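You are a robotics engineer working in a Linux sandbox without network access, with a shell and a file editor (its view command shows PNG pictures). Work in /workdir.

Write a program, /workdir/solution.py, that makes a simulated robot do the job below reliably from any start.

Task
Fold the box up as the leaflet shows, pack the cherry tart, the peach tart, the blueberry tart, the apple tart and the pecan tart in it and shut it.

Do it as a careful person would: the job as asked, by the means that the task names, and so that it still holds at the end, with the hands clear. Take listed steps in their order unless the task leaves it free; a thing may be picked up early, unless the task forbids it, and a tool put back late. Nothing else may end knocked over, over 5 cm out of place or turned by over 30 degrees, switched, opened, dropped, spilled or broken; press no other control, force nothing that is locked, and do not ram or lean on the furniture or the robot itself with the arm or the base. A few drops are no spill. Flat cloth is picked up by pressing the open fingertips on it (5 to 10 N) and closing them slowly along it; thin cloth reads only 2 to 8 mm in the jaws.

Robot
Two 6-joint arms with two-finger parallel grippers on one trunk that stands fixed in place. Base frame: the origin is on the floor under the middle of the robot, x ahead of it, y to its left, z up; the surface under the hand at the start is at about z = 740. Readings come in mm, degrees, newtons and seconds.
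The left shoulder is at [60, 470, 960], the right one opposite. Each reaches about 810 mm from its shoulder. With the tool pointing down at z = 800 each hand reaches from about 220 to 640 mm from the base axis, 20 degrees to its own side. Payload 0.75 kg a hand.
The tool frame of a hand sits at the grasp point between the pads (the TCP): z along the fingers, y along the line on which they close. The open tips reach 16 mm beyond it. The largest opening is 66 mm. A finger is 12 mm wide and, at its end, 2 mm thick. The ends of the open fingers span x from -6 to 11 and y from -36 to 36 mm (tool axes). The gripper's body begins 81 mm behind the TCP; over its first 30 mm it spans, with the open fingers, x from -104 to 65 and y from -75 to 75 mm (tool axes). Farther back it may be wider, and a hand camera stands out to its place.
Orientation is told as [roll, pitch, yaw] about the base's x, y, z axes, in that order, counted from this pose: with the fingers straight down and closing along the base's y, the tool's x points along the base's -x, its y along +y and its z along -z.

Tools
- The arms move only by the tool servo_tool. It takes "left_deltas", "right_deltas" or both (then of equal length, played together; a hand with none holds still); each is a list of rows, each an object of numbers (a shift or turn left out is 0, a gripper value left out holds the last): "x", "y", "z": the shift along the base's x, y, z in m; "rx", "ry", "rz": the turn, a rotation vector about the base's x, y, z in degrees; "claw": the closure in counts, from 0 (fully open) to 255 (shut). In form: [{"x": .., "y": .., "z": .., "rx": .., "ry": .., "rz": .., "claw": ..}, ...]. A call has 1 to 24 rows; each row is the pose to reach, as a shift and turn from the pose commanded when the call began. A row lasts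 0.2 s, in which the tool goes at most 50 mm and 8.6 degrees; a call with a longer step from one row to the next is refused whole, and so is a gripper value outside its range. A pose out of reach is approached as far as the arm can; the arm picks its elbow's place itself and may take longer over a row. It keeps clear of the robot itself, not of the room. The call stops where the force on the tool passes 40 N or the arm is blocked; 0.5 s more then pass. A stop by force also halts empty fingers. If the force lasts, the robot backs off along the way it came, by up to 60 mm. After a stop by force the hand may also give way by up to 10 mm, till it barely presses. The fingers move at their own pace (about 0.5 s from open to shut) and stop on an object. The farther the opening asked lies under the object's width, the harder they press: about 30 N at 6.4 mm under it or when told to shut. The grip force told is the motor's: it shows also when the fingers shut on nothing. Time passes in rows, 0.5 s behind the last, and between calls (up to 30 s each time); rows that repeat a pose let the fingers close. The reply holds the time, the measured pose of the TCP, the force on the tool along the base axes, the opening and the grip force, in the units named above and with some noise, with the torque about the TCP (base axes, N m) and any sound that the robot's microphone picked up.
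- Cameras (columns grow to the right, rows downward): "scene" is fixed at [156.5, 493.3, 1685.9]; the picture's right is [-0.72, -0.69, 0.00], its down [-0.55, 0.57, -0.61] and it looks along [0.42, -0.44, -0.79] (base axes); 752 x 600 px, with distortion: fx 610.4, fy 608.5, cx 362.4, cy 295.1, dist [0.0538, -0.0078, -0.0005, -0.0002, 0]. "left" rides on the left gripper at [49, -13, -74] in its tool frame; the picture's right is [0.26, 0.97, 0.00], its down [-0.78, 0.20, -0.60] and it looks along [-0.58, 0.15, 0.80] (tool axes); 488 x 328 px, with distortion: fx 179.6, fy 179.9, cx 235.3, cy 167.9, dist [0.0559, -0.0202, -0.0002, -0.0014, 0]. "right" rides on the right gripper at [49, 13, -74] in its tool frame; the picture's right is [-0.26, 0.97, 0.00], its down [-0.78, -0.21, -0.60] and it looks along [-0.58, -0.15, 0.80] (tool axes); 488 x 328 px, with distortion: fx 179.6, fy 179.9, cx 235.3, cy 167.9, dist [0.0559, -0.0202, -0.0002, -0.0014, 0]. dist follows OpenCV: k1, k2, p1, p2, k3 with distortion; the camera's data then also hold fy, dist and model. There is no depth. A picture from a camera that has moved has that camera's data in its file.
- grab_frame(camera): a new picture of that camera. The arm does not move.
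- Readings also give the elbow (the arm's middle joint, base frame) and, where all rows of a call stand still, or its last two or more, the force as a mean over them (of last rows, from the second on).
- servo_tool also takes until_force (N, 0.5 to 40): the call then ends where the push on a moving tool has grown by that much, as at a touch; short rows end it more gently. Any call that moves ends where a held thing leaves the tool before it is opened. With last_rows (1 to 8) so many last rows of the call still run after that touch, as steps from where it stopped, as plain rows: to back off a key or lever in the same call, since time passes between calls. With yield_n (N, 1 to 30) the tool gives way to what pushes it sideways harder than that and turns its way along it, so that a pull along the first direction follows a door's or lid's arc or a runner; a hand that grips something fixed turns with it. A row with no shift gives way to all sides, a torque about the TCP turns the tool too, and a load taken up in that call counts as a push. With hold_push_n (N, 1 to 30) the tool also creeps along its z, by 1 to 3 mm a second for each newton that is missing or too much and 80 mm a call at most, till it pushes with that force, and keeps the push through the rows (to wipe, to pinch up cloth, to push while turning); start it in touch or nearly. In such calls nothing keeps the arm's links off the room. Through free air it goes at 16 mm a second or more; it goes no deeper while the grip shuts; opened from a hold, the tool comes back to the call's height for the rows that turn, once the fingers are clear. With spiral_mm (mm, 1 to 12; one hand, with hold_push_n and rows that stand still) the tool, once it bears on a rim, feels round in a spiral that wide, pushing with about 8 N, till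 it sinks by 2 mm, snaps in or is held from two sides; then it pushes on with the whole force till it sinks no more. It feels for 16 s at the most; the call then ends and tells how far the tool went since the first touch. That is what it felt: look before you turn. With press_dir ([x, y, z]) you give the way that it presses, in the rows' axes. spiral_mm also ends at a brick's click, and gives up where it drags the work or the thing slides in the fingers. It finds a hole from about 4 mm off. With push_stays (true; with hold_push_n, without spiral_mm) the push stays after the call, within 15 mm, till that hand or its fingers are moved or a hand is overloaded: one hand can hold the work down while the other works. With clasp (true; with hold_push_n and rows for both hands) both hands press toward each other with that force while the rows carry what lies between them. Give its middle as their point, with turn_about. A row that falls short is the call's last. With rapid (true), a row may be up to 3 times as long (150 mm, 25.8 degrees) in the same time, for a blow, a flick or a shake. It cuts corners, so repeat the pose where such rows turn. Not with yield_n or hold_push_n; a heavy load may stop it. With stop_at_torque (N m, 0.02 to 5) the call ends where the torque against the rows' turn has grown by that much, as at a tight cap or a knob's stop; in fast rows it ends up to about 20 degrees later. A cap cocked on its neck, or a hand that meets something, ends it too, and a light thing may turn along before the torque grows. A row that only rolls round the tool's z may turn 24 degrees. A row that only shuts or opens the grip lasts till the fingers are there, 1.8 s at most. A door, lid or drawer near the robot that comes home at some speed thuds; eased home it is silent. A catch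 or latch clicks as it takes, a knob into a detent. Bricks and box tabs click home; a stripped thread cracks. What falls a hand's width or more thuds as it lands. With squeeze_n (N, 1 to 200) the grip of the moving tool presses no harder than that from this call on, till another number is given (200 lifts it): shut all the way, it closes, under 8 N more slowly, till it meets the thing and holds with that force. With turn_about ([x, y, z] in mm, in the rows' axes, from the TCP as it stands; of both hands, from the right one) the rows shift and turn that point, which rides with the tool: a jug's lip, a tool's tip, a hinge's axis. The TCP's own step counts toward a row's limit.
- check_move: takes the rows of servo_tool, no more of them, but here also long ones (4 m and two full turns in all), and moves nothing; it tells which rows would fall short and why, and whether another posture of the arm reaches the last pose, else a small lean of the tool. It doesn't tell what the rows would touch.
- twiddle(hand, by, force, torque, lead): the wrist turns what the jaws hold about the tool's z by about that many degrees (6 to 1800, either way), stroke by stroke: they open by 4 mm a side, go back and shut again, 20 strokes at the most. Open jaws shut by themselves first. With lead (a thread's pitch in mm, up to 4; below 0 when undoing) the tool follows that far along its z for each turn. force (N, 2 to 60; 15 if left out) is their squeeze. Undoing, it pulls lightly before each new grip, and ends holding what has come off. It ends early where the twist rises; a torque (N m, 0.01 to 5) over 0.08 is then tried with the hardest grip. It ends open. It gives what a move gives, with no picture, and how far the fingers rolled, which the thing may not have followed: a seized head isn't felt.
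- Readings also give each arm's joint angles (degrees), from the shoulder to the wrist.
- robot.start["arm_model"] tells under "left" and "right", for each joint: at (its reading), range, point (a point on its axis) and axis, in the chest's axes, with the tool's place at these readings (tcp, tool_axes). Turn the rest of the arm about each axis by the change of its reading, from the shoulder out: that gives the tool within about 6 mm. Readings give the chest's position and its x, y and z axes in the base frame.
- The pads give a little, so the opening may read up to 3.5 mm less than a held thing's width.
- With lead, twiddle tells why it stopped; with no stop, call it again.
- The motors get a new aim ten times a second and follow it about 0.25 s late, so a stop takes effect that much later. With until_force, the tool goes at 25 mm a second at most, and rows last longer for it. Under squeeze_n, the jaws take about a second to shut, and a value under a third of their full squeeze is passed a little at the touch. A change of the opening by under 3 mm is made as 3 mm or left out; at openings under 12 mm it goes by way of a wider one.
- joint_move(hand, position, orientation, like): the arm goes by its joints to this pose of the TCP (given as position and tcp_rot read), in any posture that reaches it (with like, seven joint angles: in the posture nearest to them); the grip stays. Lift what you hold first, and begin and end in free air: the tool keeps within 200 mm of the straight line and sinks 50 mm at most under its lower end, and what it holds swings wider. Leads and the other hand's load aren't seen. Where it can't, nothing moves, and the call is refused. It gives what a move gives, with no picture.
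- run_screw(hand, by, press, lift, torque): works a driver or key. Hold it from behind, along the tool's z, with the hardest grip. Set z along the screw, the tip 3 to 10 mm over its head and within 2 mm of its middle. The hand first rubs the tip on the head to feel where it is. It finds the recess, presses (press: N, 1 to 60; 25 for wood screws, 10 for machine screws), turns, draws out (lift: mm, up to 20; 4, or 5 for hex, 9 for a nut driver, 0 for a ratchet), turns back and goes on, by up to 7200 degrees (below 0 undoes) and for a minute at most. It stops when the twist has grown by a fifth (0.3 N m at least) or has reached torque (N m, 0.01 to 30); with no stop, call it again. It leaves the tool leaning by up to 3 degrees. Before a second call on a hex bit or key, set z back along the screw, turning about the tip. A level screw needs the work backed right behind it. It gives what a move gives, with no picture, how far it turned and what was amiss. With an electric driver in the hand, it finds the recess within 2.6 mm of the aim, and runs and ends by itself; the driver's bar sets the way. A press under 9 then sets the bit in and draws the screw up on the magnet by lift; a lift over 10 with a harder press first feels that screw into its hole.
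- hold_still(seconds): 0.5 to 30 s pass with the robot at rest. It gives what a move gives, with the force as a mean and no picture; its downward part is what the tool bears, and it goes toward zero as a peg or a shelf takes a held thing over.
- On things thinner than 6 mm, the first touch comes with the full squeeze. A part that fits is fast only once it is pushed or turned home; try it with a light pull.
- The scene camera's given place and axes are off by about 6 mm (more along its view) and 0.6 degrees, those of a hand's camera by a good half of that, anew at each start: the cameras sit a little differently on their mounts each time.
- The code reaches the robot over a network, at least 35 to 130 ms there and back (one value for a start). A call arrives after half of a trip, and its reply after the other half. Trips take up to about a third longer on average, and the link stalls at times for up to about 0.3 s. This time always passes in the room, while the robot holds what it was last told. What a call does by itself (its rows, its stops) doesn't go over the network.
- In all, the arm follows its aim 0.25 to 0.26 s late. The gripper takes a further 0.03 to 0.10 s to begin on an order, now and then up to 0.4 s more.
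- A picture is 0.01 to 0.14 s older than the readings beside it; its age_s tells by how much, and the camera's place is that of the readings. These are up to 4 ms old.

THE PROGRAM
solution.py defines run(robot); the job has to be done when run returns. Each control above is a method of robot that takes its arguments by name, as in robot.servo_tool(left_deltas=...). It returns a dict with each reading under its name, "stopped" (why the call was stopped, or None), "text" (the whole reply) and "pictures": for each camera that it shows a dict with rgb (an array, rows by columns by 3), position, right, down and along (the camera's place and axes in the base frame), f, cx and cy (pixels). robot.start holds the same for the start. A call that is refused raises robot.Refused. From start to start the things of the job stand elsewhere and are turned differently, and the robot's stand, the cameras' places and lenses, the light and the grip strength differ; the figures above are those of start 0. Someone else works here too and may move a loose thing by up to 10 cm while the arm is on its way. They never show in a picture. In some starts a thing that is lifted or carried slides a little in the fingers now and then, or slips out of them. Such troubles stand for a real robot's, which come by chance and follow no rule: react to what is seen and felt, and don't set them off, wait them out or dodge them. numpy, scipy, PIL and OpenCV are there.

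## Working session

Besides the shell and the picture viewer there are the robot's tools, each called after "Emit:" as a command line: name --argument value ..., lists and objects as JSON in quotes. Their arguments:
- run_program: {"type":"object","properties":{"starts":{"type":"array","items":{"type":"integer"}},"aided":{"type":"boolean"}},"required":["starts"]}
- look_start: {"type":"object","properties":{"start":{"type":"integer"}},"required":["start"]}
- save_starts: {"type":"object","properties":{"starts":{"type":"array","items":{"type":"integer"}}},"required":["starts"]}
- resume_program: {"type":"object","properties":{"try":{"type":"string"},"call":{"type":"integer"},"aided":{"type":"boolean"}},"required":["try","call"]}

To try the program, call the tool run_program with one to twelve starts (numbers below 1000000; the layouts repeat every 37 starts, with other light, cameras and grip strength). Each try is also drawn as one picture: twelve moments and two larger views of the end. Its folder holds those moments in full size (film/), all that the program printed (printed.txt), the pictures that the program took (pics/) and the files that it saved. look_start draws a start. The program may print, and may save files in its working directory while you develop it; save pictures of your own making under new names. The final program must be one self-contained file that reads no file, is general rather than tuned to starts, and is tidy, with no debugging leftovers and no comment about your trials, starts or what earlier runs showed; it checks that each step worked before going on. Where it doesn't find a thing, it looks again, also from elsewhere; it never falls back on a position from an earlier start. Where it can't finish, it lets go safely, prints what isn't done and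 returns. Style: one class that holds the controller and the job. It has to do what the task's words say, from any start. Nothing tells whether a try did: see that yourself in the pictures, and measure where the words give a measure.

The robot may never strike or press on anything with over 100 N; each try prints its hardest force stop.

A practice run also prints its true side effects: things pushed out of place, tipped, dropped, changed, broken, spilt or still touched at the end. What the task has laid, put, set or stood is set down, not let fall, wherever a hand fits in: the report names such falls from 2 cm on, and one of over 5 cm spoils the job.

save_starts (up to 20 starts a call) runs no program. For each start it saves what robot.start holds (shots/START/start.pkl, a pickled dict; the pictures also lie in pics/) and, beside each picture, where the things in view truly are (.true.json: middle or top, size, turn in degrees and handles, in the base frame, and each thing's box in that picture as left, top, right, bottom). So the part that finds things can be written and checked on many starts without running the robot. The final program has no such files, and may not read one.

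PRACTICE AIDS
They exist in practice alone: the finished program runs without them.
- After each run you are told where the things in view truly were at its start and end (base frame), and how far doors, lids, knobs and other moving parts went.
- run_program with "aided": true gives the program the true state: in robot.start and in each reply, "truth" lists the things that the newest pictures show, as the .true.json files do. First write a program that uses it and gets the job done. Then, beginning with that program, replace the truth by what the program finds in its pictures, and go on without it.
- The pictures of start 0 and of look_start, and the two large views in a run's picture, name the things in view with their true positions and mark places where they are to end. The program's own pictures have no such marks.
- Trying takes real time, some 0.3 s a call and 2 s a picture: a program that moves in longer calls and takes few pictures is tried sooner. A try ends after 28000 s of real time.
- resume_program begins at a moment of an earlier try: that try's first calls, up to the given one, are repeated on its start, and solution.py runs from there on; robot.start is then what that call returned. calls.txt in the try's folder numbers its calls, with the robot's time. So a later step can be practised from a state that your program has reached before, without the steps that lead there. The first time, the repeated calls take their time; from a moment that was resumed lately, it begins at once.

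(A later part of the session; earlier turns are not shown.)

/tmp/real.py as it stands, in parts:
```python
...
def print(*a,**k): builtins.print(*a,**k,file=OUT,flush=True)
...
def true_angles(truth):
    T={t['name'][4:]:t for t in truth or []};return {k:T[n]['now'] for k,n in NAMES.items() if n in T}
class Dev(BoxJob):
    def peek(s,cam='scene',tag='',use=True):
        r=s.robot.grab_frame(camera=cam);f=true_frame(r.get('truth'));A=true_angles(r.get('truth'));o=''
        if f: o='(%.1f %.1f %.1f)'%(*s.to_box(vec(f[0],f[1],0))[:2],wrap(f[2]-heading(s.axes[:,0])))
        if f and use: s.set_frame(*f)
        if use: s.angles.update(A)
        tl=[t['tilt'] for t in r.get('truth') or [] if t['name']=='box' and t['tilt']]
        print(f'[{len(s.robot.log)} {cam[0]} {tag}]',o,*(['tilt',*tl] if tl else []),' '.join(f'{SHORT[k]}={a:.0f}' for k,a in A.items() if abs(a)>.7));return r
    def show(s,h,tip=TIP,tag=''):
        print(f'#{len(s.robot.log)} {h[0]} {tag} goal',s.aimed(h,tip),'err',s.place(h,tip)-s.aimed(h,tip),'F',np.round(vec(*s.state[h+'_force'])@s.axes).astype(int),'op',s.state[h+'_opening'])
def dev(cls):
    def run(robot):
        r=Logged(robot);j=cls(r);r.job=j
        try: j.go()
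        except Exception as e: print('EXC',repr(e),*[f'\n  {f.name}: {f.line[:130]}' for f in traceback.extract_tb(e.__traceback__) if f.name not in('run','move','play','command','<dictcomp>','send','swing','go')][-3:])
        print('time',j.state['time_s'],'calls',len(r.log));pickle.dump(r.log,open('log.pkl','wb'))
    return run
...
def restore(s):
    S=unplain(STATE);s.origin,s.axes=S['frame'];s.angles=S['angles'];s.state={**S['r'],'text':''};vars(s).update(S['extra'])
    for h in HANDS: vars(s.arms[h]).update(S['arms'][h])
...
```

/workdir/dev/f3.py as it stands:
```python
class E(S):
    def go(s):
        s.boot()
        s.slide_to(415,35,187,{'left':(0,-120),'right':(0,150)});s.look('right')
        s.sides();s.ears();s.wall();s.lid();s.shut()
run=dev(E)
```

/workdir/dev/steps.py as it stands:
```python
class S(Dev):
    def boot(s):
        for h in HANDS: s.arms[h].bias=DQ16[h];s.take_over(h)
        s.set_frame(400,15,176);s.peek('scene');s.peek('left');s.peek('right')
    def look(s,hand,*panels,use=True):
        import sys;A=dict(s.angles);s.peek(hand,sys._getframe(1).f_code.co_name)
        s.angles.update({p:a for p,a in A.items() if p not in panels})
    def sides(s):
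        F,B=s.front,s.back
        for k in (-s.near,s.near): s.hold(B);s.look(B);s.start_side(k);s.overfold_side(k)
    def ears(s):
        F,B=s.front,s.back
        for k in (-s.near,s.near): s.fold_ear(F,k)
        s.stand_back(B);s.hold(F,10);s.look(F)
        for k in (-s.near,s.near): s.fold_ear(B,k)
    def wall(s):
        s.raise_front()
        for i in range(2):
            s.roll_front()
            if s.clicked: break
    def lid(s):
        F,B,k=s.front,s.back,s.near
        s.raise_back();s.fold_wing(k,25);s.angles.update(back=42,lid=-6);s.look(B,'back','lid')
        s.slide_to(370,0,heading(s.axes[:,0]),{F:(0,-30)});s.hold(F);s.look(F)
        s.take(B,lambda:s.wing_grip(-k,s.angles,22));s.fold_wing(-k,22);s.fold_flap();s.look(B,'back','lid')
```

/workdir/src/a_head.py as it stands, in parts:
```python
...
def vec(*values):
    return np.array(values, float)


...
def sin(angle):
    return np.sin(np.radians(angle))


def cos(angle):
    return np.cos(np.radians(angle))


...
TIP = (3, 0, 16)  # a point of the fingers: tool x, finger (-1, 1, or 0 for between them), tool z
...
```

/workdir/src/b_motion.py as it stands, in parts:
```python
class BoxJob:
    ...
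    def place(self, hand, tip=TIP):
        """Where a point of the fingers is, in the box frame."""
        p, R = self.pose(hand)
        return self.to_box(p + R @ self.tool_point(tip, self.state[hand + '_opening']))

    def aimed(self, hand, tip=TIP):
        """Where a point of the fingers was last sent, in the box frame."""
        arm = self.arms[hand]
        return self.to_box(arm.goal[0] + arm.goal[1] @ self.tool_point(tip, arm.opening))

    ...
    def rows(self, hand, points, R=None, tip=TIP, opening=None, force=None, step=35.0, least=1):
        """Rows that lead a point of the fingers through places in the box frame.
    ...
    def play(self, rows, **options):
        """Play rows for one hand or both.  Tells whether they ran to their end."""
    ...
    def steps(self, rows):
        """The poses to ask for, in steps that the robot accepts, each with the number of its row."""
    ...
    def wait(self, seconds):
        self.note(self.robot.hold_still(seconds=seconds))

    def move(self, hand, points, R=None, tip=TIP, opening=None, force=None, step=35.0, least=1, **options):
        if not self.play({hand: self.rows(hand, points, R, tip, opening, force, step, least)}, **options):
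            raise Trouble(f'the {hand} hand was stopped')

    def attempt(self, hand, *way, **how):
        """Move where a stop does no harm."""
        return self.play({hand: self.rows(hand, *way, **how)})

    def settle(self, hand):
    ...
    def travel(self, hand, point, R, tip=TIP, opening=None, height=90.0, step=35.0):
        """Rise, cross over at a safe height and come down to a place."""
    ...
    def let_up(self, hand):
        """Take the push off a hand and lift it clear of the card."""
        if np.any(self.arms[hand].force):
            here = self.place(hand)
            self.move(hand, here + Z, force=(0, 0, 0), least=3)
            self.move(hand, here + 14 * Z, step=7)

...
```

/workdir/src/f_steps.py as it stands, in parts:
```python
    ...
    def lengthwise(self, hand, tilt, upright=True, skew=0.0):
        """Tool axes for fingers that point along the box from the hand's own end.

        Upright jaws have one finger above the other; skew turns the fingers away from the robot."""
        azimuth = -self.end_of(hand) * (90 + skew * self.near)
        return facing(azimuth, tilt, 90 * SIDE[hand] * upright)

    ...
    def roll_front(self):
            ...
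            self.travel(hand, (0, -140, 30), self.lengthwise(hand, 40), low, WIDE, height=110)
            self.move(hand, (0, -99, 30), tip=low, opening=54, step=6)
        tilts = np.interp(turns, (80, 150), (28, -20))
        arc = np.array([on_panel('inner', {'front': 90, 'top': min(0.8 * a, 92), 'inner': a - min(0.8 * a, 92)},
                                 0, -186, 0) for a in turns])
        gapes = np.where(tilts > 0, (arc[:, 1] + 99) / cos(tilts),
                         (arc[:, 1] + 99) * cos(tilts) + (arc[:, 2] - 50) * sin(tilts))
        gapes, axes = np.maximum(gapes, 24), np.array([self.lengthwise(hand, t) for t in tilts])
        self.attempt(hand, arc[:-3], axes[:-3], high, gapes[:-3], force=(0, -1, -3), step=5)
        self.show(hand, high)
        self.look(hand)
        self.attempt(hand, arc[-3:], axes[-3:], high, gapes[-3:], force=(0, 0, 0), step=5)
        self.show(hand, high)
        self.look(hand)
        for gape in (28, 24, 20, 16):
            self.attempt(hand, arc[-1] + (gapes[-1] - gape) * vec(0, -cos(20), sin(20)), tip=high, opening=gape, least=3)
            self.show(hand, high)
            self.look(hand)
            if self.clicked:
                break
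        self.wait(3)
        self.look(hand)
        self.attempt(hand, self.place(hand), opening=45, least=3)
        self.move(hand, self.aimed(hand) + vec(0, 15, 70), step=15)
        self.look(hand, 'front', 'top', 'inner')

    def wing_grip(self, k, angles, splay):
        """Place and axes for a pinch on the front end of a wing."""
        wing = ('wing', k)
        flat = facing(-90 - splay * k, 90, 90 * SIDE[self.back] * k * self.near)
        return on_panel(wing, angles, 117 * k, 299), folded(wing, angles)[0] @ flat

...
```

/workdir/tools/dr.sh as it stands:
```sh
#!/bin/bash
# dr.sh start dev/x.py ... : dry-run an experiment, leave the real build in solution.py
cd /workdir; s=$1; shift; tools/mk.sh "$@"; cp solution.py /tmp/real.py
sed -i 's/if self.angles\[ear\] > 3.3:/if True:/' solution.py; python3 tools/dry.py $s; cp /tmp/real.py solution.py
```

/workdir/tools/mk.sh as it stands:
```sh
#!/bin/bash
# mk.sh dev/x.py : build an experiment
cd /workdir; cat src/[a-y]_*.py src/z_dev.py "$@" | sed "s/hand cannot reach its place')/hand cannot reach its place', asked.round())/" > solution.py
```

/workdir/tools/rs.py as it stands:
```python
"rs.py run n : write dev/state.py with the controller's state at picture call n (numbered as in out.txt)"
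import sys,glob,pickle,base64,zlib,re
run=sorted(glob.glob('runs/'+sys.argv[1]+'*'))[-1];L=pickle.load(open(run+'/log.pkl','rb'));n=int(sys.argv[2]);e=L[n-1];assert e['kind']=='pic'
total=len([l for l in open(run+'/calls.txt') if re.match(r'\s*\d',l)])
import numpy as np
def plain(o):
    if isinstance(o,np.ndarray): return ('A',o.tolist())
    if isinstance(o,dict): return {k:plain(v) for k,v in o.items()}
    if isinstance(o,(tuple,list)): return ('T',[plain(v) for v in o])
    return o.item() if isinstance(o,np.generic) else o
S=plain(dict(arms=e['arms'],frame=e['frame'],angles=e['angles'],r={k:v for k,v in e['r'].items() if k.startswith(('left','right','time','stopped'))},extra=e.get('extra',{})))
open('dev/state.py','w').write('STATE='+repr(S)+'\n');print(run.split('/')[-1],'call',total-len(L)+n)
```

View /workdir/v/a.png

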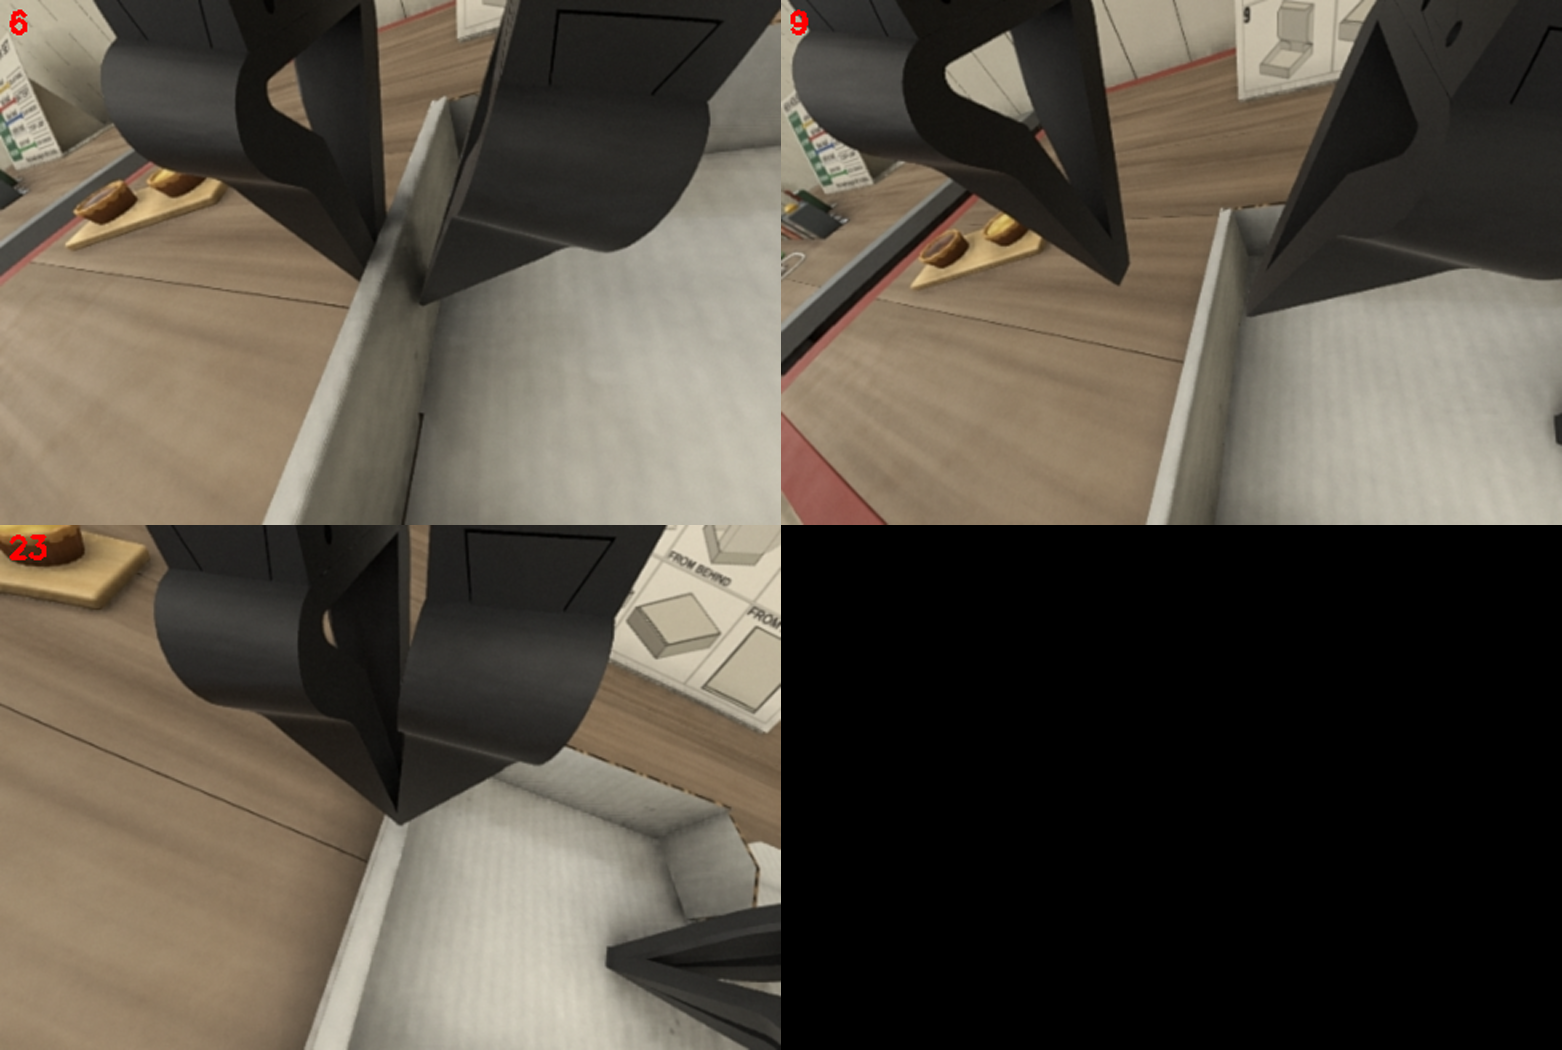

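```bash
cd /workdir; cat > dev/f4.py <<'E'
class E(S):
    def look(s,hand,*p):
        r=s.peek(hand);A=true_angles(r['truth']);print('      ',[A.get(k) for k in ('front','top','inner')])
    def go(s):
        s.restore();hand=s.front;high=(3,-1,16)
        s.move(hand,[(0,-72,70),(0,-75,14)],s.lengthwise(hand,-12),high,50,step=12)
        s.move(hand,(0,-85,12),tip=high,step=2)
        for f in (0,2,4,6,8,11,14):
            s.attempt(hand,(0,-87,12),tip=high,force=(0,-f,-f/2),least=4);s.show(hand,high);s.look(hand)
            if s.clicked: break
        for f in (8,4,0):
            s.attempt(hand,(0,-87,11),tip=high,force=(0,-f,-f/2),least=4);s.show(hand,high);s.look(hand)
        s.move(hand,[(0,-75,14),(0,-72,70)],tip=high,step=12);s.look(hand)
run=dev(E)
E
python3 tools/rs.py 040 9; tools/mk.sh dev/state.py dev/steps.py dev/f4.py
```

```text
040_start16 call 281
```

Emit:
resume_program --try "040_start16" --call 281 --aided true

```text
start 16: the program ran to its end; ended at 479 s after 24 calls; force stops 0; side effects: tart box lid is still touched; picture: runs/041_start16/film.png
truly, at the start (base frame, mm): box middle [349.0, 18.0, 741.0], turned 176.0 degrees; cherry tart middle [596.0, -591.0, 760.0], turned 21.0 degrees; box inside top [349.0, 17.0, 743.0], turned 176.0 degrees; peach tart middle [568.0, -506.0, 760.0], turned 61.0 degrees; blueberry tart middle [531.0, -424.0, 760.0], turned 101.0 degrees; apple tart middle [508.0, 412.0, 760.0], turned 141.0 degrees; pecan tart middle [471.0, 499.0, 760.0], turned -179.0 degrees; box front wall middle [357.0, 139.0, 741.0], turned to -0.0 degrees (shut 90.0, open 0.0); box wall top middle [359.0, 166.0, 741.0], turned to -0.0 degrees (shut 90.0, open 0.0); box inner wall middle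 [361.0, 193.0, 741.0], turned to 0.0 degrees (shut 90.0, open 0.0); box right front ear middle [242.0, 149.0, 741.0], turned to -0.0 degrees (shut 90.0, open 0.0); box right side middle [233.0, 26.0, 741.0], turned to 0.0 degrees (shut 90.0, open 0.0); box left front ear middle [472.0, 133.0, 741.0], turned to -0.0 degrees (shut 90.0, open 0.0); box left side middle [464.0, 10.0, 741.0], turned to 0.0 degrees (shut 90.0, open 0.0); box back wall middle [340.0, -102.0, 741.0], turned to -0.0 degrees (shut 90.0, open 0.0); box lid flap middle [325.0, -328.0, 741.0], turned to 0.0 degrees (shut 90.0, open 0.0)
truly, at the end (base frame, mm): box middle [416.0, 142.0, 742.0], turned 178.0 degrees; cherry tart middle [596.0, -591.0, 760.0], turned 21.0 degrees; box inside top [416.0, 140.0, 743.0], turned 178.0 degrees; peach tart middle [568.0, -506.0, 760.0], turned 61.0 degrees; blueberry tart middle [531.0, -424.0, 760.0], turned 101.0 degrees; apple tart middle [508.0, 412.0, 760.0], turned 141.0 degrees; pecan tart middle [471.0, 499.0, 760.0], turned -179.0 degrees; box wall top middle [419.0, 235.0, 790.0], turned to 77.9 degrees (shut 90.0, open 0.0); box back wall middle [413.0, 21.0, 741.0], turned to -0.0 degrees (shut 90.0, open 0.0); box inner wall middle [419.0, 232.0, 767.0], turned to 101.1 degrees (shut 90.0, open 0.0); box front wall middle [419.0, 239.0, 766.0], turned to 89.5 degrees (shut 90.0, open 0.0); box lid middle [410.0, -94.0, 741.0], turned to 0.0 degrees (shut 90.0, open 0.0); box left front ear middle [481.0, 234.0, 766.0], turned to 89.6 degrees (shut 90.0, open 0.0); box right back ear middle [349.0, 49.0, 765.0], turned to 87.8 degrees (shut 90.0, open 0.0); box left back ear middle [479.0, 44.0, 766.0], turned to 84.6 degrees (shut 90.0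, open 0.0); box right lid wing middle [304.0, -95.0, 742.0], turned to 0.1 degrees (shut 90.0, open 0.0)
truly, parts that move: box front wall turns from 90 (shut) to 0 (open) degrees: -0 at the start, -0 to 90.5 on the way, 89.5 at the end; box wall top turns from 90 (shut) to 0 (open) degrees: -0 at the start, -0 to 77.9 on the way, 77.9 at the end; box inner wall turns from 90 (shut) to 0 (open) degrees: 0 at the start, 0 to 109.4 on the way, 101.1 at the end; box right front ear turns from 90 (shut) to 0 (open) degrees: -0 at the start, -0 to -0 on the way, -0 at the end; box right side turns from 90 (shut) to 0 (open) degrees: 0 at the start, 0 to 90.1 on the way, 90.1 at the end; box left front ear turns from 90 (shut) to 0 (open) degrees: -0 at the start, -0 to 89.6 on the way, 89.6 at the end; box left side turns from 90 (shut) to 0 (open) degrees: 0 at the start, 0 to 89.4 on the way, 89.3 at the end; box back wall turns from 90 (shut) to 0 (open) degrees: -0 at the start, -0.1 to 0.3 on the way, -0 at the end
```

```bash
cd /workdir; cat $(ls -d runs/*|tail -1)/out.txt | grep -v '^\['
```

```text
#3 l  goal [  0. -87.  12.] err [ 0.8 -0.2 -3.9] F [-5  8 -3] op 51.4
       [89.8, 69.7, 108.1]
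#5 l  goal [ -0. -87.  12.] err [ 0.8 -0.8 -2.6] F [ 4  2 -4] op 50.4
       [89.8, 69.7, 108.2]
#7 l  goal [  0. -87.  12.] err [ 0.1 -1.1 -2.6] F [-3 16 -4] op 51.2
       [89.8, 69.7, 108.4]
#9 l  goal [  0. -87.  12.] err [ -2.9 -10.9  -2.3] F [ 1 10 -6] op 51.1
       [89.9, 72.1, 108.1]
#11 l  goal [  0. -87.  12.] err [ -4.4 -15.1  -4. ] F [-3 17 -2] op 51.5
       [89.8, 74.3, 105.9]
#13 l  goal [ -0. -87.  12.] err [-11.7 -32.1  -7. ] F [-1 12 -4] op 51.1
       [89.7, 76.0, 104.4]
#15 l  goal [  0. -87.  12.] err [-10.2 -42.5  -8. ] F [-3 15  0] op 51.2
       [89.7, 76.2, 104.1]
#17 l  goal [  0. -87.  11.] err [ -3.2 -22.9  -7. ] F [-4 14 -2] op 52.1
       [89.7, 76.4, 103.9]
#19 l  goal [ -0. -87.  11.] err [ 0.4 -6.4 -4.1] F [-4 12 -4] op 52.3
       [89.7, 76.5, 103.9]
#21 l  goal [  0. -87.  11.] err [-1.6 -2.  -2.4] F [-6  5 -4] op 50.4
       [89.7, 76.5, 103.8]
       [89.5, 77.9, 101.1]
time 478.8 calls 24
```

```bash
cd /workdir; cat > dev/f4.py <<'E'
class E(S):
    def look(s,hand,*p):
        r=s.peek(hand);A=true_angles(r['truth']);print('      ',[A.get(k) for k in ('front','top','inner')])
    def go(s):
        s.restore();hand=s.front;high=(3,-1,16)
        s.travel(hand,(0,-90,62),s.lengthwise(hand,5),opening=0,height=80)
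        for f in (0,4,8,12,16,20,25):
            s.attempt(hand,(0,-90,51.5),force=(0,0,-f),step=3,least=4);s.show(hand);s.look(hand)
        s.let_up(hand);s.look(hand)
run=dev(E)
E
python3 tools/rs.py 041 24; tools/mk.sh dev/state.py dev/steps.py dev/f4.py
```

```text
041_start16 call 305
```

Emit:
resume_program --try "041_start16" --call 305 --aided true

```text
start 16: the program ran to its end; ended at 496 s after 21 calls; force stops 0; side effects: tart box lid is still touched; picture: runs/042_start16/film.png
truly, at the start (base frame, mm): box middle [349.0, 18.0, 741.0], turned 176.0 degrees; cherry tart middle [596.0, -591.0, 760.0], turned 21.0 degrees; box inside top [349.0, 17.0, 743.0], turned 176.0 degrees; peach tart middle [568.0, -506.0, 760.0], turned 61.0 degrees; blueberry tart middle [531.0, -424.0, 760.0], turned 101.0 degrees; apple tart middle [508.0, 412.0, 760.0], turned 141.0 degrees; pecan tart middle [471.0, 499.0, 760.0], turned -179.0 degrees; box front wall middle [357.0, 139.0, 741.0], turned to -0.0 degrees (shut 90.0, open 0.0); box wall top middle [359.0, 166.0, 741.0], turned to -0.0 degrees (shut 90.0, open 0.0); box inner wall middle [361.0, 193.0, 741.0], turned to 0.0 degrees (shut 90.0, open 0.0); box right front ear middle [242.0, 149.0, 741.0], turned to -0.0 degrees (shut 90.0, open 0.0); box right side middle [233.0, 26.0, 741.0], turned to 0.0 degrees (shut 90.0, open 0.0); box left front ear middle [472.0, 133.0, 741.0], turned to -0.0 degrees (shut 90.0, open 0.0); box left side middle [464.0, 10.0, 741.0], turned to 0.0 degrees (shut 90.0, open 0.0); box back wall middle [340.0, -102.0, 741.0], turned to -0.0 degrees (shut 90.0, open 0.0); box lid flap middle [325.0, -328.0, 741.0], turned to 0.0 degrees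 (shut 90.0, open 0.0)
truly, at the end (base frame, mm): box middle [416.0, 142.0, 742.0], turned 178.0 degrees; cherry tart middle [596.0, -591.0, 760.0], turned 21.0 degrees; box inside top [416.0, 140.0, 743.0], turned 178.0 degrees; peach tart middle [568.0, -506.0, 760.0], turned 61.0 degrees; blueberry tart middle [531.0, -424.0, 760.0], turned 101.0 degrees; apple tart middle [508.0, 412.0, 760.0], turned 141.0 degrees; pecan tart middle [471.0, 499.0, 760.0], turned -179.0 degrees; box wall top middle [419.0, 235.0, 790.0], turned to 88.6 degrees (shut 90.0, open 0.0); box back wall middle [413.0, 21.0, 742.0], turned to -0.5 degrees (shut 90.0, open 0.0); box inner wall middle [419.0, 231.0, 766.0], turned to 90.6 degrees (shut 90.0, open 0.0); box front wall middle [419.0, 239.0, 766.0], turned to 89.4 degrees (shut 90.0, open 0.0); box lid middle [410.0, -94.0, 741.0], turned to 0.4 degrees (shut 90.0, open 0.0); box left front ear middle [481.0, 234.0, 766.0], turned to 89.6 degrees (shut 90.0, open 0.0); box right back ear middle [349.0, 49.0, 766.0], turned to 87.8 degrees (shut 90.0, open 0.0); box left back ear middle [479.0, 44.0, 766.0], turned to 84.6 degrees (shut 90.0, open 0.0); box right lid wing middle [304.0, -95.0, 742.0], turned to 0.1 degrees (shut 90.0, open 0.0)
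truly, parts that move: box front wall turns from 90 (shut) to 0 (open) degrees: -0 at the start, -0 to 89.9 on the way, 89.4 at the end; box wall top turns from 90 (shut) to 0 (open) degrees: -0 at the start, -0 to 88.6 on the way, 88.6 at the end; box inner wall turns from 90 (shut) to 0 (open) degrees: 0 at the start, 0 to 108.4 on the way, 90.6 at the end; box right front ear turns from 90 (shut) to 0 (open) degrees: -0 at the start, -0 to -0 on the way, -0 at the end; box right side turns from 90 (shut) to 0 (open) degrees: 0 at the start, 0 to 90.1 on the way, 90.1 at the end; box left front ear turns from 90 (shut) to 0 (open) degrees: -0 at the start, -0 to 89.6 on the way, 89.6 at the end; box left side turns from 90 (shut) to 0 (open) degrees: 0 at the start, 0 to 89.3 on the way, 89.3 at the end; box back wall turns from 90 (shut) to 0 (open) degrees: -0 at the start, -0.5 to 0.3 on the way, -0.5 at the end
```

```bash
cd /workdir; cat $(ls -d runs/*|tail -1)/out.txt | grep -v '^\['
```

```text
   !5 heard: click, click
#5 l  goal [  0.  -90.   51.5] err [-0.1  0.1  1. ] F [0 0 7] op 0.0
       [89.5, 80.5, 98.6]
#7 l  goal [  0.  -90.   51.5] err [-0.1  0.2  0.8] F [ 1  1 12] op 0.0
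       [89.7, 80.5, 98.6]
#9 l  goal [  0.  -90.   51.5] err [-0.2  0.2  0.8] F [ 1  1 14] op 0.0
       [89.7, 80.5, 98.6]
#11 l  goal [  0.  -90.   51.5] err [-0.1  0.1  0.5] F [-2  0 15] op 0.0
       [89.5, 81.5, 97.5]
#13 l  goal [  0.  -90.   51.5] err [-0.1  0.   0.5] F [-1  2 18] op 0.0
       [89.5, 82.9, 96.2]
#15 l  goal [  0.  -90.   51.5] err [-0.1  0.1  0.3] F [-4  3 19] op 0.0
       [89.4, 85.0, 94.1]
#17 l  goal [  0.  -90.   51.5] err [-0.3 -0.  -0.2] F [-6  4 21] op 0.0
       [89.4, 88.2, 91.0]
       [89.4, 88.6, 90.6]
time 495.7 calls 21
```

```bash
cd /workdir
cat > dev/f4.py <<'E'
class E(S):
    def look(s,hand,*p):
        r=s.peek(hand);A=true_angles(r['truth']);print('      ',[A.get(k) for k in ('front','top','inner')],s.state['left_grasp_force'])
    def go(s):
        s.restore();hand=s.front;high=(3,-1,16)
        s.play({hand:s.rows(hand,(0,-93,24),s.lengthwise(hand,-3),opening=0,step=3,least=6)},squeeze_n=7);s.show(hand);s.look(hand)
        for f,z in ((4,22),(8,19),(12,15),(16,12)):
            s.attempt(hand,(0,-93,z),force=(0,0,-f),step=1.5,least=3);s.show(hand);s.look(hand)
        s.play({hand:s.rows(hand,s.place(hand),opening=40,force=(0,0,0),least=3)},squeeze_n=200);s.look(hand)
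        s.move(hand,(0,-92,64),step=15)
        s.move(hand,(0,-91,62),s.lengthwise(hand,5),opening=0,least=3)
        for f in (0,20):
            s.attempt(hand,(0,-91,51.5),force=(0,0,-f),step=3,least=5);s.show(hand);s.look(hand)
        s.let_up(hand);s.look(hand)
run=dev(E)
E
python3 tools/rs.py 039 19; tools/mk.sh dev/state.py dev/steps.py dev/f4.py
```

```text
039_start16 call 272
```

Emit:
resume_program --try "039_start16" --call 272 --aided true

```text
start 16: the program ran to its end; ended at 467 s after 21 calls; force stops 0; side effects: tart box is still touched; picture: runs/043_start16/film.png
truly, at the start (base frame, mm): box middle [349.0, 18.0, 741.0], turned 176.0 degrees; cherry tart middle [596.0, -591.0, 760.0], turned 21.0 degrees; box inside top [349.0, 17.0, 743.0], turned 176.0 degrees; peach tart middle [568.0, -506.0, 760.0], turned 61.0 degrees; blueberry tart middle [531.0, -424.0, 760.0], turned 101.0 degrees; apple tart middle [508.0, 412.0, 760.0], turned 141.0 degrees; pecan tart middle [471.0, 499.0, 760.0], turned -179.0 degrees; box front wall middle [357.0, 139.0, 741.0], turned to -0.0 degrees (shut 90.0, open 0.0); box wall top middle [359.0, 166.0, 741.0], turned to -0.0 degrees (shut 90.0, open 0.0); box inner wall middle [361.0, 193.0, 741.0], turned to 0.0 degrees (shut 90.0, open 0.0); box right front ear middle [242.0, 149.0, 741.0], turned to -0.0 degrees (shut 90.0, open 0.0); box right side middle [233.0, 26.0, 741.0], turned to 0.0 degrees (shut 90.0, open 0.0); box left front ear middle [472.0, 133.0, 741.0], turned to -0.0 degrees (shut 90.0, open 0.0); box left side middle [464.0, 10.0, 741.0], turned to 0.0 degrees (shut 90.0, open 0.0); box back wall middle [340.0, -102.0, 741.0], turned to -0.0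 degrees (shut 90.0, open 0.0); box lid flap middle [325.0, -328.0, 741.0], turned to 0.0 degrees (shut 90.0, open 0.0)
truly, at the end (base frame, mm): box middle [404.0, 22.0, 741.0], turned -176.0 degrees; cherry tart middle [596.0, -591.0, 760.0], turned 21.0 degrees; box inside top [404.0, 21.0, 743.0], turned -176.0 degrees; peach tart middle [568.0, -506.0, 760.0], turned 61.0 degrees; blueberry tart middle [531.0, -424.0, 760.0], turned 101.0 degrees; apple tart middle [508.0, 412.0, 760.0], turned 141.0 degrees; pecan tart middle [471.0, 499.0, 760.0], turned -179.0 degrees; box wall top middle [398.0, 116.0, 791.0], turned to 70.0 degrees (shut 90.0, open 0.0); box inner wall middle [398.0, 111.0, 768.0], turned to 106.8 degrees (shut 90.0, open 0.0); box front wall middle [398.0, 119.0, 766.0], turned to 89.6 degrees (shut 90.0, open 0.0); box back wall middle [412.0, -98.0, 742.0], turned to 0.0 degrees (shut 90.0, open 0.0); box right back ear middle [346.0, -76.0, 765.0], turned to 88.6 degrees (shut 90.0, open 0.0); box left back ear middle [475.0, -69.0, 766.0], turned to 85.3 degrees (shut 90.0, open 0.0); box right side middle [313.0, 16.0, 766.0], turned to 90.1 degrees (shut 90.0, open 0.0); box left side middle [496.0, 28.0, 766.0], turned to 89.4 degrees (shut 90.0, open 0.0); box lid middle [420.0, -213.0, 742.0], turned to -0.1 degrees (shut 90.0, open 0.0)
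truly, parts that move: box front wall turns from 90 (shut) to 0 (open) degrees: -0 at the start, -0 to 89.7 on the way, 89.6 at the end; box wall top turns from 90 (shut) to 0 (open) degrees: -0 at the start, -0 to 70.2 on the way, 70 at the end; box inner wall turns from 90 (shut) to 0 (open) degrees: 0 at the start, 0 to 107.2 on the way, 106.8 at the end; box right front ear turns from 90 (shut) to 0 (open) degrees: -0 at the start, -0 to -0 on the way, -0 at the end; box right side turns from 90 (shut) to 0 (open) degrees: 0 at the start, 0 to 90.1 on the way, 90.1 at the end; box left front ear turns from 90 (shut) to 0 (open) degrees: -0 at the start, -0 to -0 on the way, -0 at the end; box left side turns from 90 (shut) to 0 (open) degrees: 0 at the start, 0 to 89.4 on the way, 89.4 at the end; box back wall turns from 90 (shut) to 0 (open) degrees: -0 at the start, -0 to -0 on the way, 0 at the end
```

```bash
cd /workdir; cat $(ls -d runs/*|tail -1)/out.txt | grep -v '^\['
```

```text
#1 l  goal [ -0. -93.  24.] err [-0.5 -0.3  1. ] F [-5  8 -2] op 10.9
       [89.7, 69.9, 106.8] 6.2
#3 l  goal [ -0. -93.  22.] err [-0.3 -0.4  0.9] F [ 1  0 11] op 11.2
       [89.7, 70.0, 106.8] 6.0
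#5 l  goal [ -0. -93.  19.] err [ 0.3 -0.4 -2. ] F [-1  3 12] op 11.4
       [89.7, 70.0, 106.8] 7.2
#7 l  goal [ -0. -93.  15.] err [ 1.8 -0.2 -4.5] F [-1  5 12] op 12.0
       [89.7, 70.0, 107.0] 8.2
#9 l  goal [ -0. -93.  12.] err [ 3.4 -0.1 -8.8] F [ 0  4 13] op 11.8
       [89.7, 69.9, 107.2] 6.0
       [89.7, 69.9, 107.2] 0.0
#15 l  goal [  0.  -91.   51.5] err [-0.3 -3.   1. ] F [ 5 -6 10] op 0.0
       [89.7, 70.0, 107.0] 17.2
#17 l  goal [  0.  -91.   51.5] err [-0.6 -3.   0.6] F [-2  2 35] op 0.0
       [89.6, 70.2, 106.7] 17.3
       [89.6, 70.0, 106.8] 17.6
time 467.1 calls 21
```

```bash
cd /workdir; cat > dev/f4.py <<'E'
class E(S):
    def look(s,hand,*p):
        r=s.peek(hand);A=true_angles(r['truth']);print('      ',[A.get(k) for k in ('front','top','inner')],s.state['left_grasp_force'])
    def go(s):
        s.restore();hand=s.front;high=(3,-1,16)
        s.play({hand:s.rows(hand,s.aimed(hand),opening=0,step=3,least=6)},squeeze_n=13);s.show(hand);s.look(hand)
        s.attempt(hand,(0,-93,25),s.lengthwise(hand,-3),step=3);s.show(hand);s.look(hand)
        for f,z in ((5,23),(10,21),(14,19),(18,17)):
            s.attempt(hand,(0,-93,z),force=(0,0,-f),step=1.5,least=3);s.show(hand);s.look(hand)
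            if s.place(hand)[2]<15: break
        s.play({hand:s.rows(hand,s.place(hand),opening=40,force=(0,0,0),least=3)},squeeze_n=200);s.look(hand)
        s.move(hand,(0,-92,64),step=15)
        s.move(hand,(0,-89,62),s.lengthwise(hand,5),opening=0,least=3)
        for f in (0,12):
            s.attempt(hand,(0,-89,51.5),force=(0,0,-f),step=3,least=5);s.show(hand);s.look(hand)
        s.let_up(hand);s.look(hand)
run=dev(E)
E
python3 tools/rs.py 039 19; tools/mk.sh dev/state.py dev/steps.py dev/f4.py
```

```text
039_start16 call 272
```

Emit:
resume_program --try "039_start16" --call 272 --aided true

```text
start 16: the program ran to its end; ended at 468 s after 23 calls; force stops 0; side effects: tart box is still touched; picture: runs/044_start16/film.png
truly, at the start (base frame, mm): box middle [349.0, 18.0, 741.0], turned 176.0 degrees; cherry tart middle [596.0, -591.0, 760.0], turned 21.0 degrees; box inside top [349.0, 17.0, 743.0], turned 176.0 degrees; peach tart middle [568.0, -506.0, 760.0], turned 61.0 degrees; blueberry tart middle [531.0, -424.0, 760.0], turned 101.0 degrees; apple tart middle [508.0, 412.0, 760.0], turned 141.0 degrees; pecan tart middle [471.0, 499.0, 760.0], turned -179.0 degrees; box front wall middle [357.0, 139.0, 741.0], turned to -0.0 degrees (shut 90.0, open 0.0); box wall top middle [359.0, 166.0, 741.0], turned to -0.0 degrees (shut 90.0, open 0.0); box inner wall middle [361.0, 193.0, 741.0], turned to 0.0 degrees (shut 90.0, open 0.0); box right front ear middle [242.0, 149.0, 741.0], turned to -0.0 degrees (shut 90.0, open 0.0); box right side middle [233.0, 26.0, 741.0], turned to 0.0 degrees (shut 90.0, open 0.0); box left front ear middle [472.0, 133.0, 741.0], turned to -0.0 degrees (shut 90.0, open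 0.0); box left side middle [464.0, 10.0, 741.0], turned to 0.0 degrees (shut 90.0, open 0.0); box back wall middle [340.0, -102.0, 741.0], turned to -0.0 degrees (shut 90.0, open 0.0); box lid flap middle [325.0, -328.0, 741.0], turned to 0.0 degrees (shut 90.0, open 0.0)
truly, at the end (base frame, mm): box middle [404.0, 23.0, 741.0], turned -176.0 degrees; cherry tart middle [596.0, -591.0, 760.0], turned 21.0 degrees; box inside top [404.0, 21.0, 743.0], turned -176.0 degrees; peach tart middle [568.0, -506.0, 760.0], turned 61.0 degrees; blueberry tart middle [531.0, -424.0, 760.0], turned 101.0 degrees; apple tart middle [508.0, 412.0, 760.0], turned 141.0 degrees; pecan tart middle [471.0, 499.0, 760.0], turned -179.0 degrees; box wall top middle [397.0, 116.0, 790.0], turned to 89.6 degrees (shut 90.0, open 0.0); box inner wall middle [398.0, 112.0, 766.0], turned to 89.5 degrees (shut 90.0, open 0.0); box front wall middle [397.0, 119.0, 766.0], turned to 89.4 degrees (shut 90.0, open 0.0); box back wall middle [412.0, -98.0, 742.0], turned to 0.0 degrees (shut 90.0, open 0.0); box right back ear middle [346.0, -75.0, 765.0], turned to 88.6 degrees (shut 90.0, open 0.0); box left back ear middle [475.0, -68.0, 766.0], turned to 85.3 degrees (shut 90.0, open 0.0); box left side middle [495.0, 29.0, 766.0], turned to 89.4 degrees (shut 90.0, open 0.0); box right side middle [313.0, 17.0, 766.0], turned to 90.1 degrees (shut 90.0, open 0.0); box lid middle [420.0, -213.0, 742.0], turned to -0.0 degrees (shut 90.0, open 0.0)
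truly, parts that move: box front wall turns from 90 (shut) to 0 (open) degrees: -0 at the start, -0 to 90.5 on the way, 89.4 at the end; box wall top turns from 90 (shut) to 0 (open) degrees: -0 at the start, -0 to 89.6 on the way, 89.6 at the end; box inner wall turns from 90 (shut) to 0 (open) degrees: 0 at the start, 0 to 109.4 on the way, 89.5 at the end; box right front ear turns from 90 (shut) to 0 (open) degrees: -0 at the start, -0 to -0 on the way, -0 at the end; box right side turns from 90 (shut) to 0 (open) degrees: 0 at the start, 0 to 90.1 on the way, 90.1 at the end; box left front ear turns from 90 (shut) to 0 (open) degrees: -0 at the start, -0 to -0 on the way, -0 at the end; box left side turns from 90 (shut) to 0 (open) degrees: 0 at the start, 0 to 89.4 on the way, 89.4 at the end; box back wall turns from 90 (shut) to 0 (open) degrees: -0 at the start, -0 to -0 on the way, 0 at the end
```

```bash
cd /workdir; cat $(ls -d runs/*|tail -1)/out.txt | grep -v '^\['
```

```text
#1 l  goal [ -0.9 -98.9  26.2] err [0.4 3.  1.1] F [-6 10 -4] op 14.2
       [90.3, 70.7, 109.4] 12.3
#3 l  goal [ -0. -93.  25.] err [-0.7 -0.8  0.6] F [-6  6 -1] op 8.8
       [90.2, 70.8, 109.3] 11.8
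#5 l  goal [ -0. -93.  23.] err [-0.7 -0.6  1.3] F [ 0  0 14] op 9.0
       [90.5, 79.5, 100.9] 11.9
#7 l  goal [ -0. -93.  21.] err [-0.9 -0.6  0.5] F [ 1  0 16] op 9.2
       [90.5, 79.5, 100.9] 12.4
#9 l  goal [ -0. -93.  19.] err [-0.8 -0.7 -1.9] F [-3  4 17] op 9.2
       [90.5, 79.5, 100.9] 12.0
#11 l  goal [  0. -93.  17.] err [ 0.  -1.1 -4.8] F [-3  6 16] op 9.2
       [90.3, 79.5, 100.9] 12.2
       [89.5, 79.3, 99.7] 0.0
#17 l  goal [  0.  -89.   51.5] err [ 1.1 -1.4  0.6] F [ 4 -4 11] op 0.0
       [90.5, 79.4, 99.7] 16.8
#19 l  goal [  0.  -89.   51.5] err [ 0.9 -1.1 -0.5] F [ 1  1 20] op 0.0
       [90.5, 89.1, 90.1] 17.1
       [89.4, 89.6, 89.5] 16.5
time 468.1 calls 23
```

```bash
cd /workdir; python3 - <<'E'
import pickle,re
for r in ('042','044'):
    L=pickle.load(open(f'/workdir/runs/{r}_start16/log.pkl','rb'))
    for i,e in enumerate(L):
        for l in e['r']['text'].split('\n'):
            if not re.match('left|right|chest|time',l): print(r,i+1,e['kind'],l[:150],[ (k,v) for k,v in e['r'].items() if not re.match('left|right|chest|time|text',k)])
E
cat runs/044_start16/printed.txt | tail -5; tail -25 runs/044_start16/calls.txt
```

```text
042 5 servo_tool heard: click, click [('stopped', None), ('heard', 'click, click')]
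042 6 pic heard: click, click [('stopped', None), ('heard', 'click, click')]
271 449.2 s hold_still
272 449.3 s grab_frame
273 451.1 s servo_tool
274 451.2 s grab_frame
275 453.0 s servo_tool
276 453.1 s grab_frame
277 454.3 s servo_tool
278 454.4 s grab_frame
279 455.6 s servo_tool
280 455.8 s grab_frame
281 457.0 s servo_tool
282 457.1 s grab_frame
283 458.3 s servo_tool
284 458.4 s grab_frame
285 459.6 s servo_tool
286 459.7 s grab_frame
287 461.1 s servo_tool
288 462.4 s servo_tool
289 464.0 s servo_tool
290 464.1 s grab_frame
291 465.7 s servo_tool
292 465.8 s grab_frame
293 467.0 s servo_tool
294 468.1 s servo_tool
295 468.1 s grab_frame
```

```bash
cd /workdir; cat > dev/f4.py <<'E'
class E(S):
    def look(s,hand,*p):
        r=s.peek(hand);A=true_angles(r['truth']);print('      ',[A.get(k) for k in ('front','top','inner')],s.state['left_grasp_force'])
    def go(s):
        s.restore();hand=s.front;high=(3,-1,16)
        s.move(hand,(0,-92,64),step=15)
        s.move(hand,(0,-89,58),s.lengthwise(hand,5),opening=0,least=3)
        s.attempt(hand,(0,-89,51.5),force=(0,0,-12),step=8,least=1);s.wait(1);s.show(hand);s.look(hand)
        s.let_up(hand);s.look(hand)
run=dev(E)
E
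python3 tools/rs.py 044 14; tools/mk.sh dev/state.py dev/steps.py dev/f4.py
```

```text
044_start16 call 286
```

Emit:
resume_program --try "044_start16" --call 286 --aided true

```text
start 16: the program ran to its end; ended at 467 s after 8 calls; force stops 0; side effects: tart box is still touched; picture: runs/045_start16/film.png
truly, at the start (base frame, mm): box middle [349.0, 18.0, 741.0], turned 176.0 degrees; cherry tart middle [596.0, -591.0, 760.0], turned 21.0 degrees; box inside top [349.0, 17.0, 743.0], turned 176.0 degrees; peach tart middle [568.0, -506.0, 760.0], turned 61.0 degrees; blueberry tart middle [531.0, -424.0, 760.0], turned 101.0 degrees; apple tart middle [508.0, 412.0, 760.0], turned 141.0 degrees; pecan tart middle [471.0, 499.0, 760.0], turned -179.0 degrees; box front wall middle [357.0, 139.0, 741.0], turned to -0.0 degrees (shut 90.0, open 0.0); box wall top middle [359.0, 166.0, 741.0], turned to -0.0 degrees (shut 90.0, open 0.0); box inner wall middle [361.0, 193.0, 741.0], turned to 0.0 degrees (shut 90.0, open 0.0); box right front ear middle [242.0, 149.0, 741.0], turned to -0.0 degrees (shut 90.0, open 0.0); box right side middle [233.0, 26.0, 741.0], turned to 0.0 degrees (shut 90.0, open 0.0); box left front ear middle [472.0, 133.0, 741.0], turned to -0.0 degrees (shut 90.0, open 0.0); box left side middle [464.0, 10.0, 741.0], turned to 0.0 degrees (shut 90.0, open 0.0); box back wall middle [340.0, -102.0, 741.0], turned to -0.0 degrees (shut 90.0, open 0.0); box lid flap middle [325.0, -328.0, 741.0], turned to 0.0 degrees (shut 90.0, open 0.0)
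truly, at the end (base frame, mm): box middle [404.0, 23.0, 741.0], turned -176.0 degrees; cherry tart middle [596.0, -591.0, 760.0], turned 21.0 degrees; box inside top [404.0, 21.0, 743.0], turned -176.0 degrees; peach tart middle [568.0, -506.0, 760.0], turned 61.0 degrees; blueberry tart middle [531.0, -424.0, 760.0], turned 101.0 degrees; apple tart middle [508.0, 412.0, 760.0], turned 141.0 degrees; pecan tart middle [471.0, 499.0, 760.0], turned -179.0 degrees; box wall top middle [397.0, 116.0, 790.0], turned to 89.5 degrees (shut 90.0, open 0.0); box inner wall middle [398.0, 112.0, 766.0], turned to 89.7 degrees (shut 90.0, open 0.0); box front wall middle [397.0, 120.0, 766.0], turned to 89.4 degrees (shut 90.0, open 0.0); box back wall middle [412.0, -98.0, 742.0], turned to 0.0 degrees (shut 90.0, open 0.0); box right back ear middle [346.0, -75.0, 765.0], turned to 88.6 degrees (shut 90.0, open 0.0); box left back ear middle [475.0, -68.0, 766.0], turned to 85.3 degrees (shut 90.0, open 0.0); box left side middle [495.0, 29.0, 766.0], turned to 89.4 degrees (shut 90.0, open 0.0); box right side middle [313.0, 17.0, 766.0], turned to 90.1 degrees (shut 90.0, open 0.0); box lid middle [420.0, -213.0, 742.0], turned to -0.0 degrees (shut 90.0, open 0.0)
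truly, parts that move: box front wall turns from 90 (shut) to 0 (open) degrees: -0 at the start, -0 to 90.5 on the way, 89.4 at the end; box wall top turns from 90 (shut) to 0 (open) degrees: -0 at the start, -0 to 89.5 on the way, 89.5 at the end; box inner wall turns from 90 (shut) to 0 (open) degrees: 0 at the start, 0 to 109.4 on the way, 89.7 at the end; box right front ear turns from 90 (shut) to 0 (open) degrees: -0 at the start, -0 to -0 on the way, -0 at the end; box right side turns from 90 (shut) to 0 (open) degrees: 0 at the start, 0 to 90.1 on the way, 90.1 at the end; box left front ear turns from 90 (shut) to 0 (open) degrees: -0 at the start, -0 to -0 on the way, -0 at the end; box left side turns from 90 (shut) to 0 (open) degrees: 0 at the start, 0 to 89.4 on the way, 89.4 at the end; box back wall turns from 90 (shut) to 0 (open) degrees: -0 at the start, -0 to -0 on the way, 0 at the end
```

```bash
cd /workdir; cat $(ls -d runs/*|tail -1)/out.txt | grep -v '^\['
```

```text
#4 l  goal [ -0.  -89.   51.5] err [ 1.1 -0.9 -0.7] F [-1  2 20] op 0.0
       [90.5, 89.0, 90.1] 16.6
       [89.4, 89.5, 89.7] 16.5
time 467.1 calls 8
```

```bash
cd /workdir
python3 - <<'E'
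s=open('/workdir/src/f_steps.py').read()
a=s.index("        self.attempt(hand, arc[:-3], axes[:-3]");b=s.index('    def wing_grip(')
s=s[:a]+'''        self.attempt(hand, arc[:-3], axes[:-3], high, gapes[:-3], force=(0, -1, -3), step=5)
        self.attempt(hand, arc[-3:], axes[-3:], high, gapes[-3:], force=(0, 0, 0), step=5)
        self.look(hand)
        self.attempt(hand, arc[-1] + (gapes[-1] - 16) * vec(0, -cos(20), sin(20)), tip=high, opening=16, step=2)
        self.look(hand)
        self.attempt(hand, self.aimed(hand), opening=0, least=6, squeeze_n=13)
        self.look(hand)
        self.attempt(hand, (0, -93, 25), self.lengthwise(hand, -3), step=3)
        self.attempt(hand, (0, -93, 21), force=(0, 0, -10), step=1, least=6)
        self.look(hand)
        self.attempt(hand, self.place(hand), opening=40, force=(0, 0, 0), least=3, squeeze_n=200)
        self.move(hand, (0, -92, 64), step=15)
        self.look(hand, 'front', 'top', 'inner')
        if self.angles['front'] > 80:
            self.move(hand, (0, -90, 60), self.lengthwise(hand, 5), opening=0, least=3)
            self.attempt(hand, (0, -90, 51.5), step=3)
            self.attempt(hand, (0, -90, 51.5), force=(0, 0, -12), least=5)
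            self.let_up(hand)
            self.look(hand, 'front', 'top', 'inner')

'''+s[b:]
open('/workdir/src/f_steps.py','w').write(s)
s=open('/workdir/src/b_motion.py').read()
s=s.replace('''    def attempt(self, hand, *way, **how):
        """Move where a stop does no harm."""
        return self.play({hand: self.rows(hand, *way, **how)})
''','''    def attempt(self, hand, points, R=None, tip=TIP, opening=None, force=None, step=35.0, least=1, **options):
        """Move where a stop does no harm."""
        return self.play({hand: self.rows(hand, points, R, tip, opening, force, step, least)}, **options)
''').replace('''    def move(self, hand, points, R=None, tip=TIP, opening=None, force=None, step=35.0, least=1, **options):
        if not self.play({hand: self.rows(hand, points, R, tip, opening, force, step, least)}, **options):
''','''    def move(self, hand, *way, **how):
        if not self.attempt(hand, *way, **how):
''')
open('/workdir/src/b_motion.py','w').write(s)
s=open('/workdir/dev/steps.py').read()
s=s.replace("if s.clicked: break","if s.angles['top']>85: break");open('/workdir/dev/steps.py','w').write(s)
E
tools/dr.sh 16 dev/steps.py dev/f3.py
```

```text
75 {'zr': 3} attempt : return self.play({hand: self.rows(hand, points, R, tip, opening, force, step, least)}, **o
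147 {'zr': 3} attempt : return self.play({hand: self.rows(hand, points, R, tip, opening, force, step, least)}, **o
202 {'gap': 18} attempt : return self.play({hand: self.rows(hand, points, R, tip, opening, force, step, least)}, **o
217 {'gap': 18} attempt : return self.play({hand: self.rows(hand, points, R, tip, opening, force, step, least)}, **o
229 {'zr': 3} attempt : return self.play({hand: self.rows(hand, points, R, tip, opening, force, step, least)}, **o
calls 350 time 583
```

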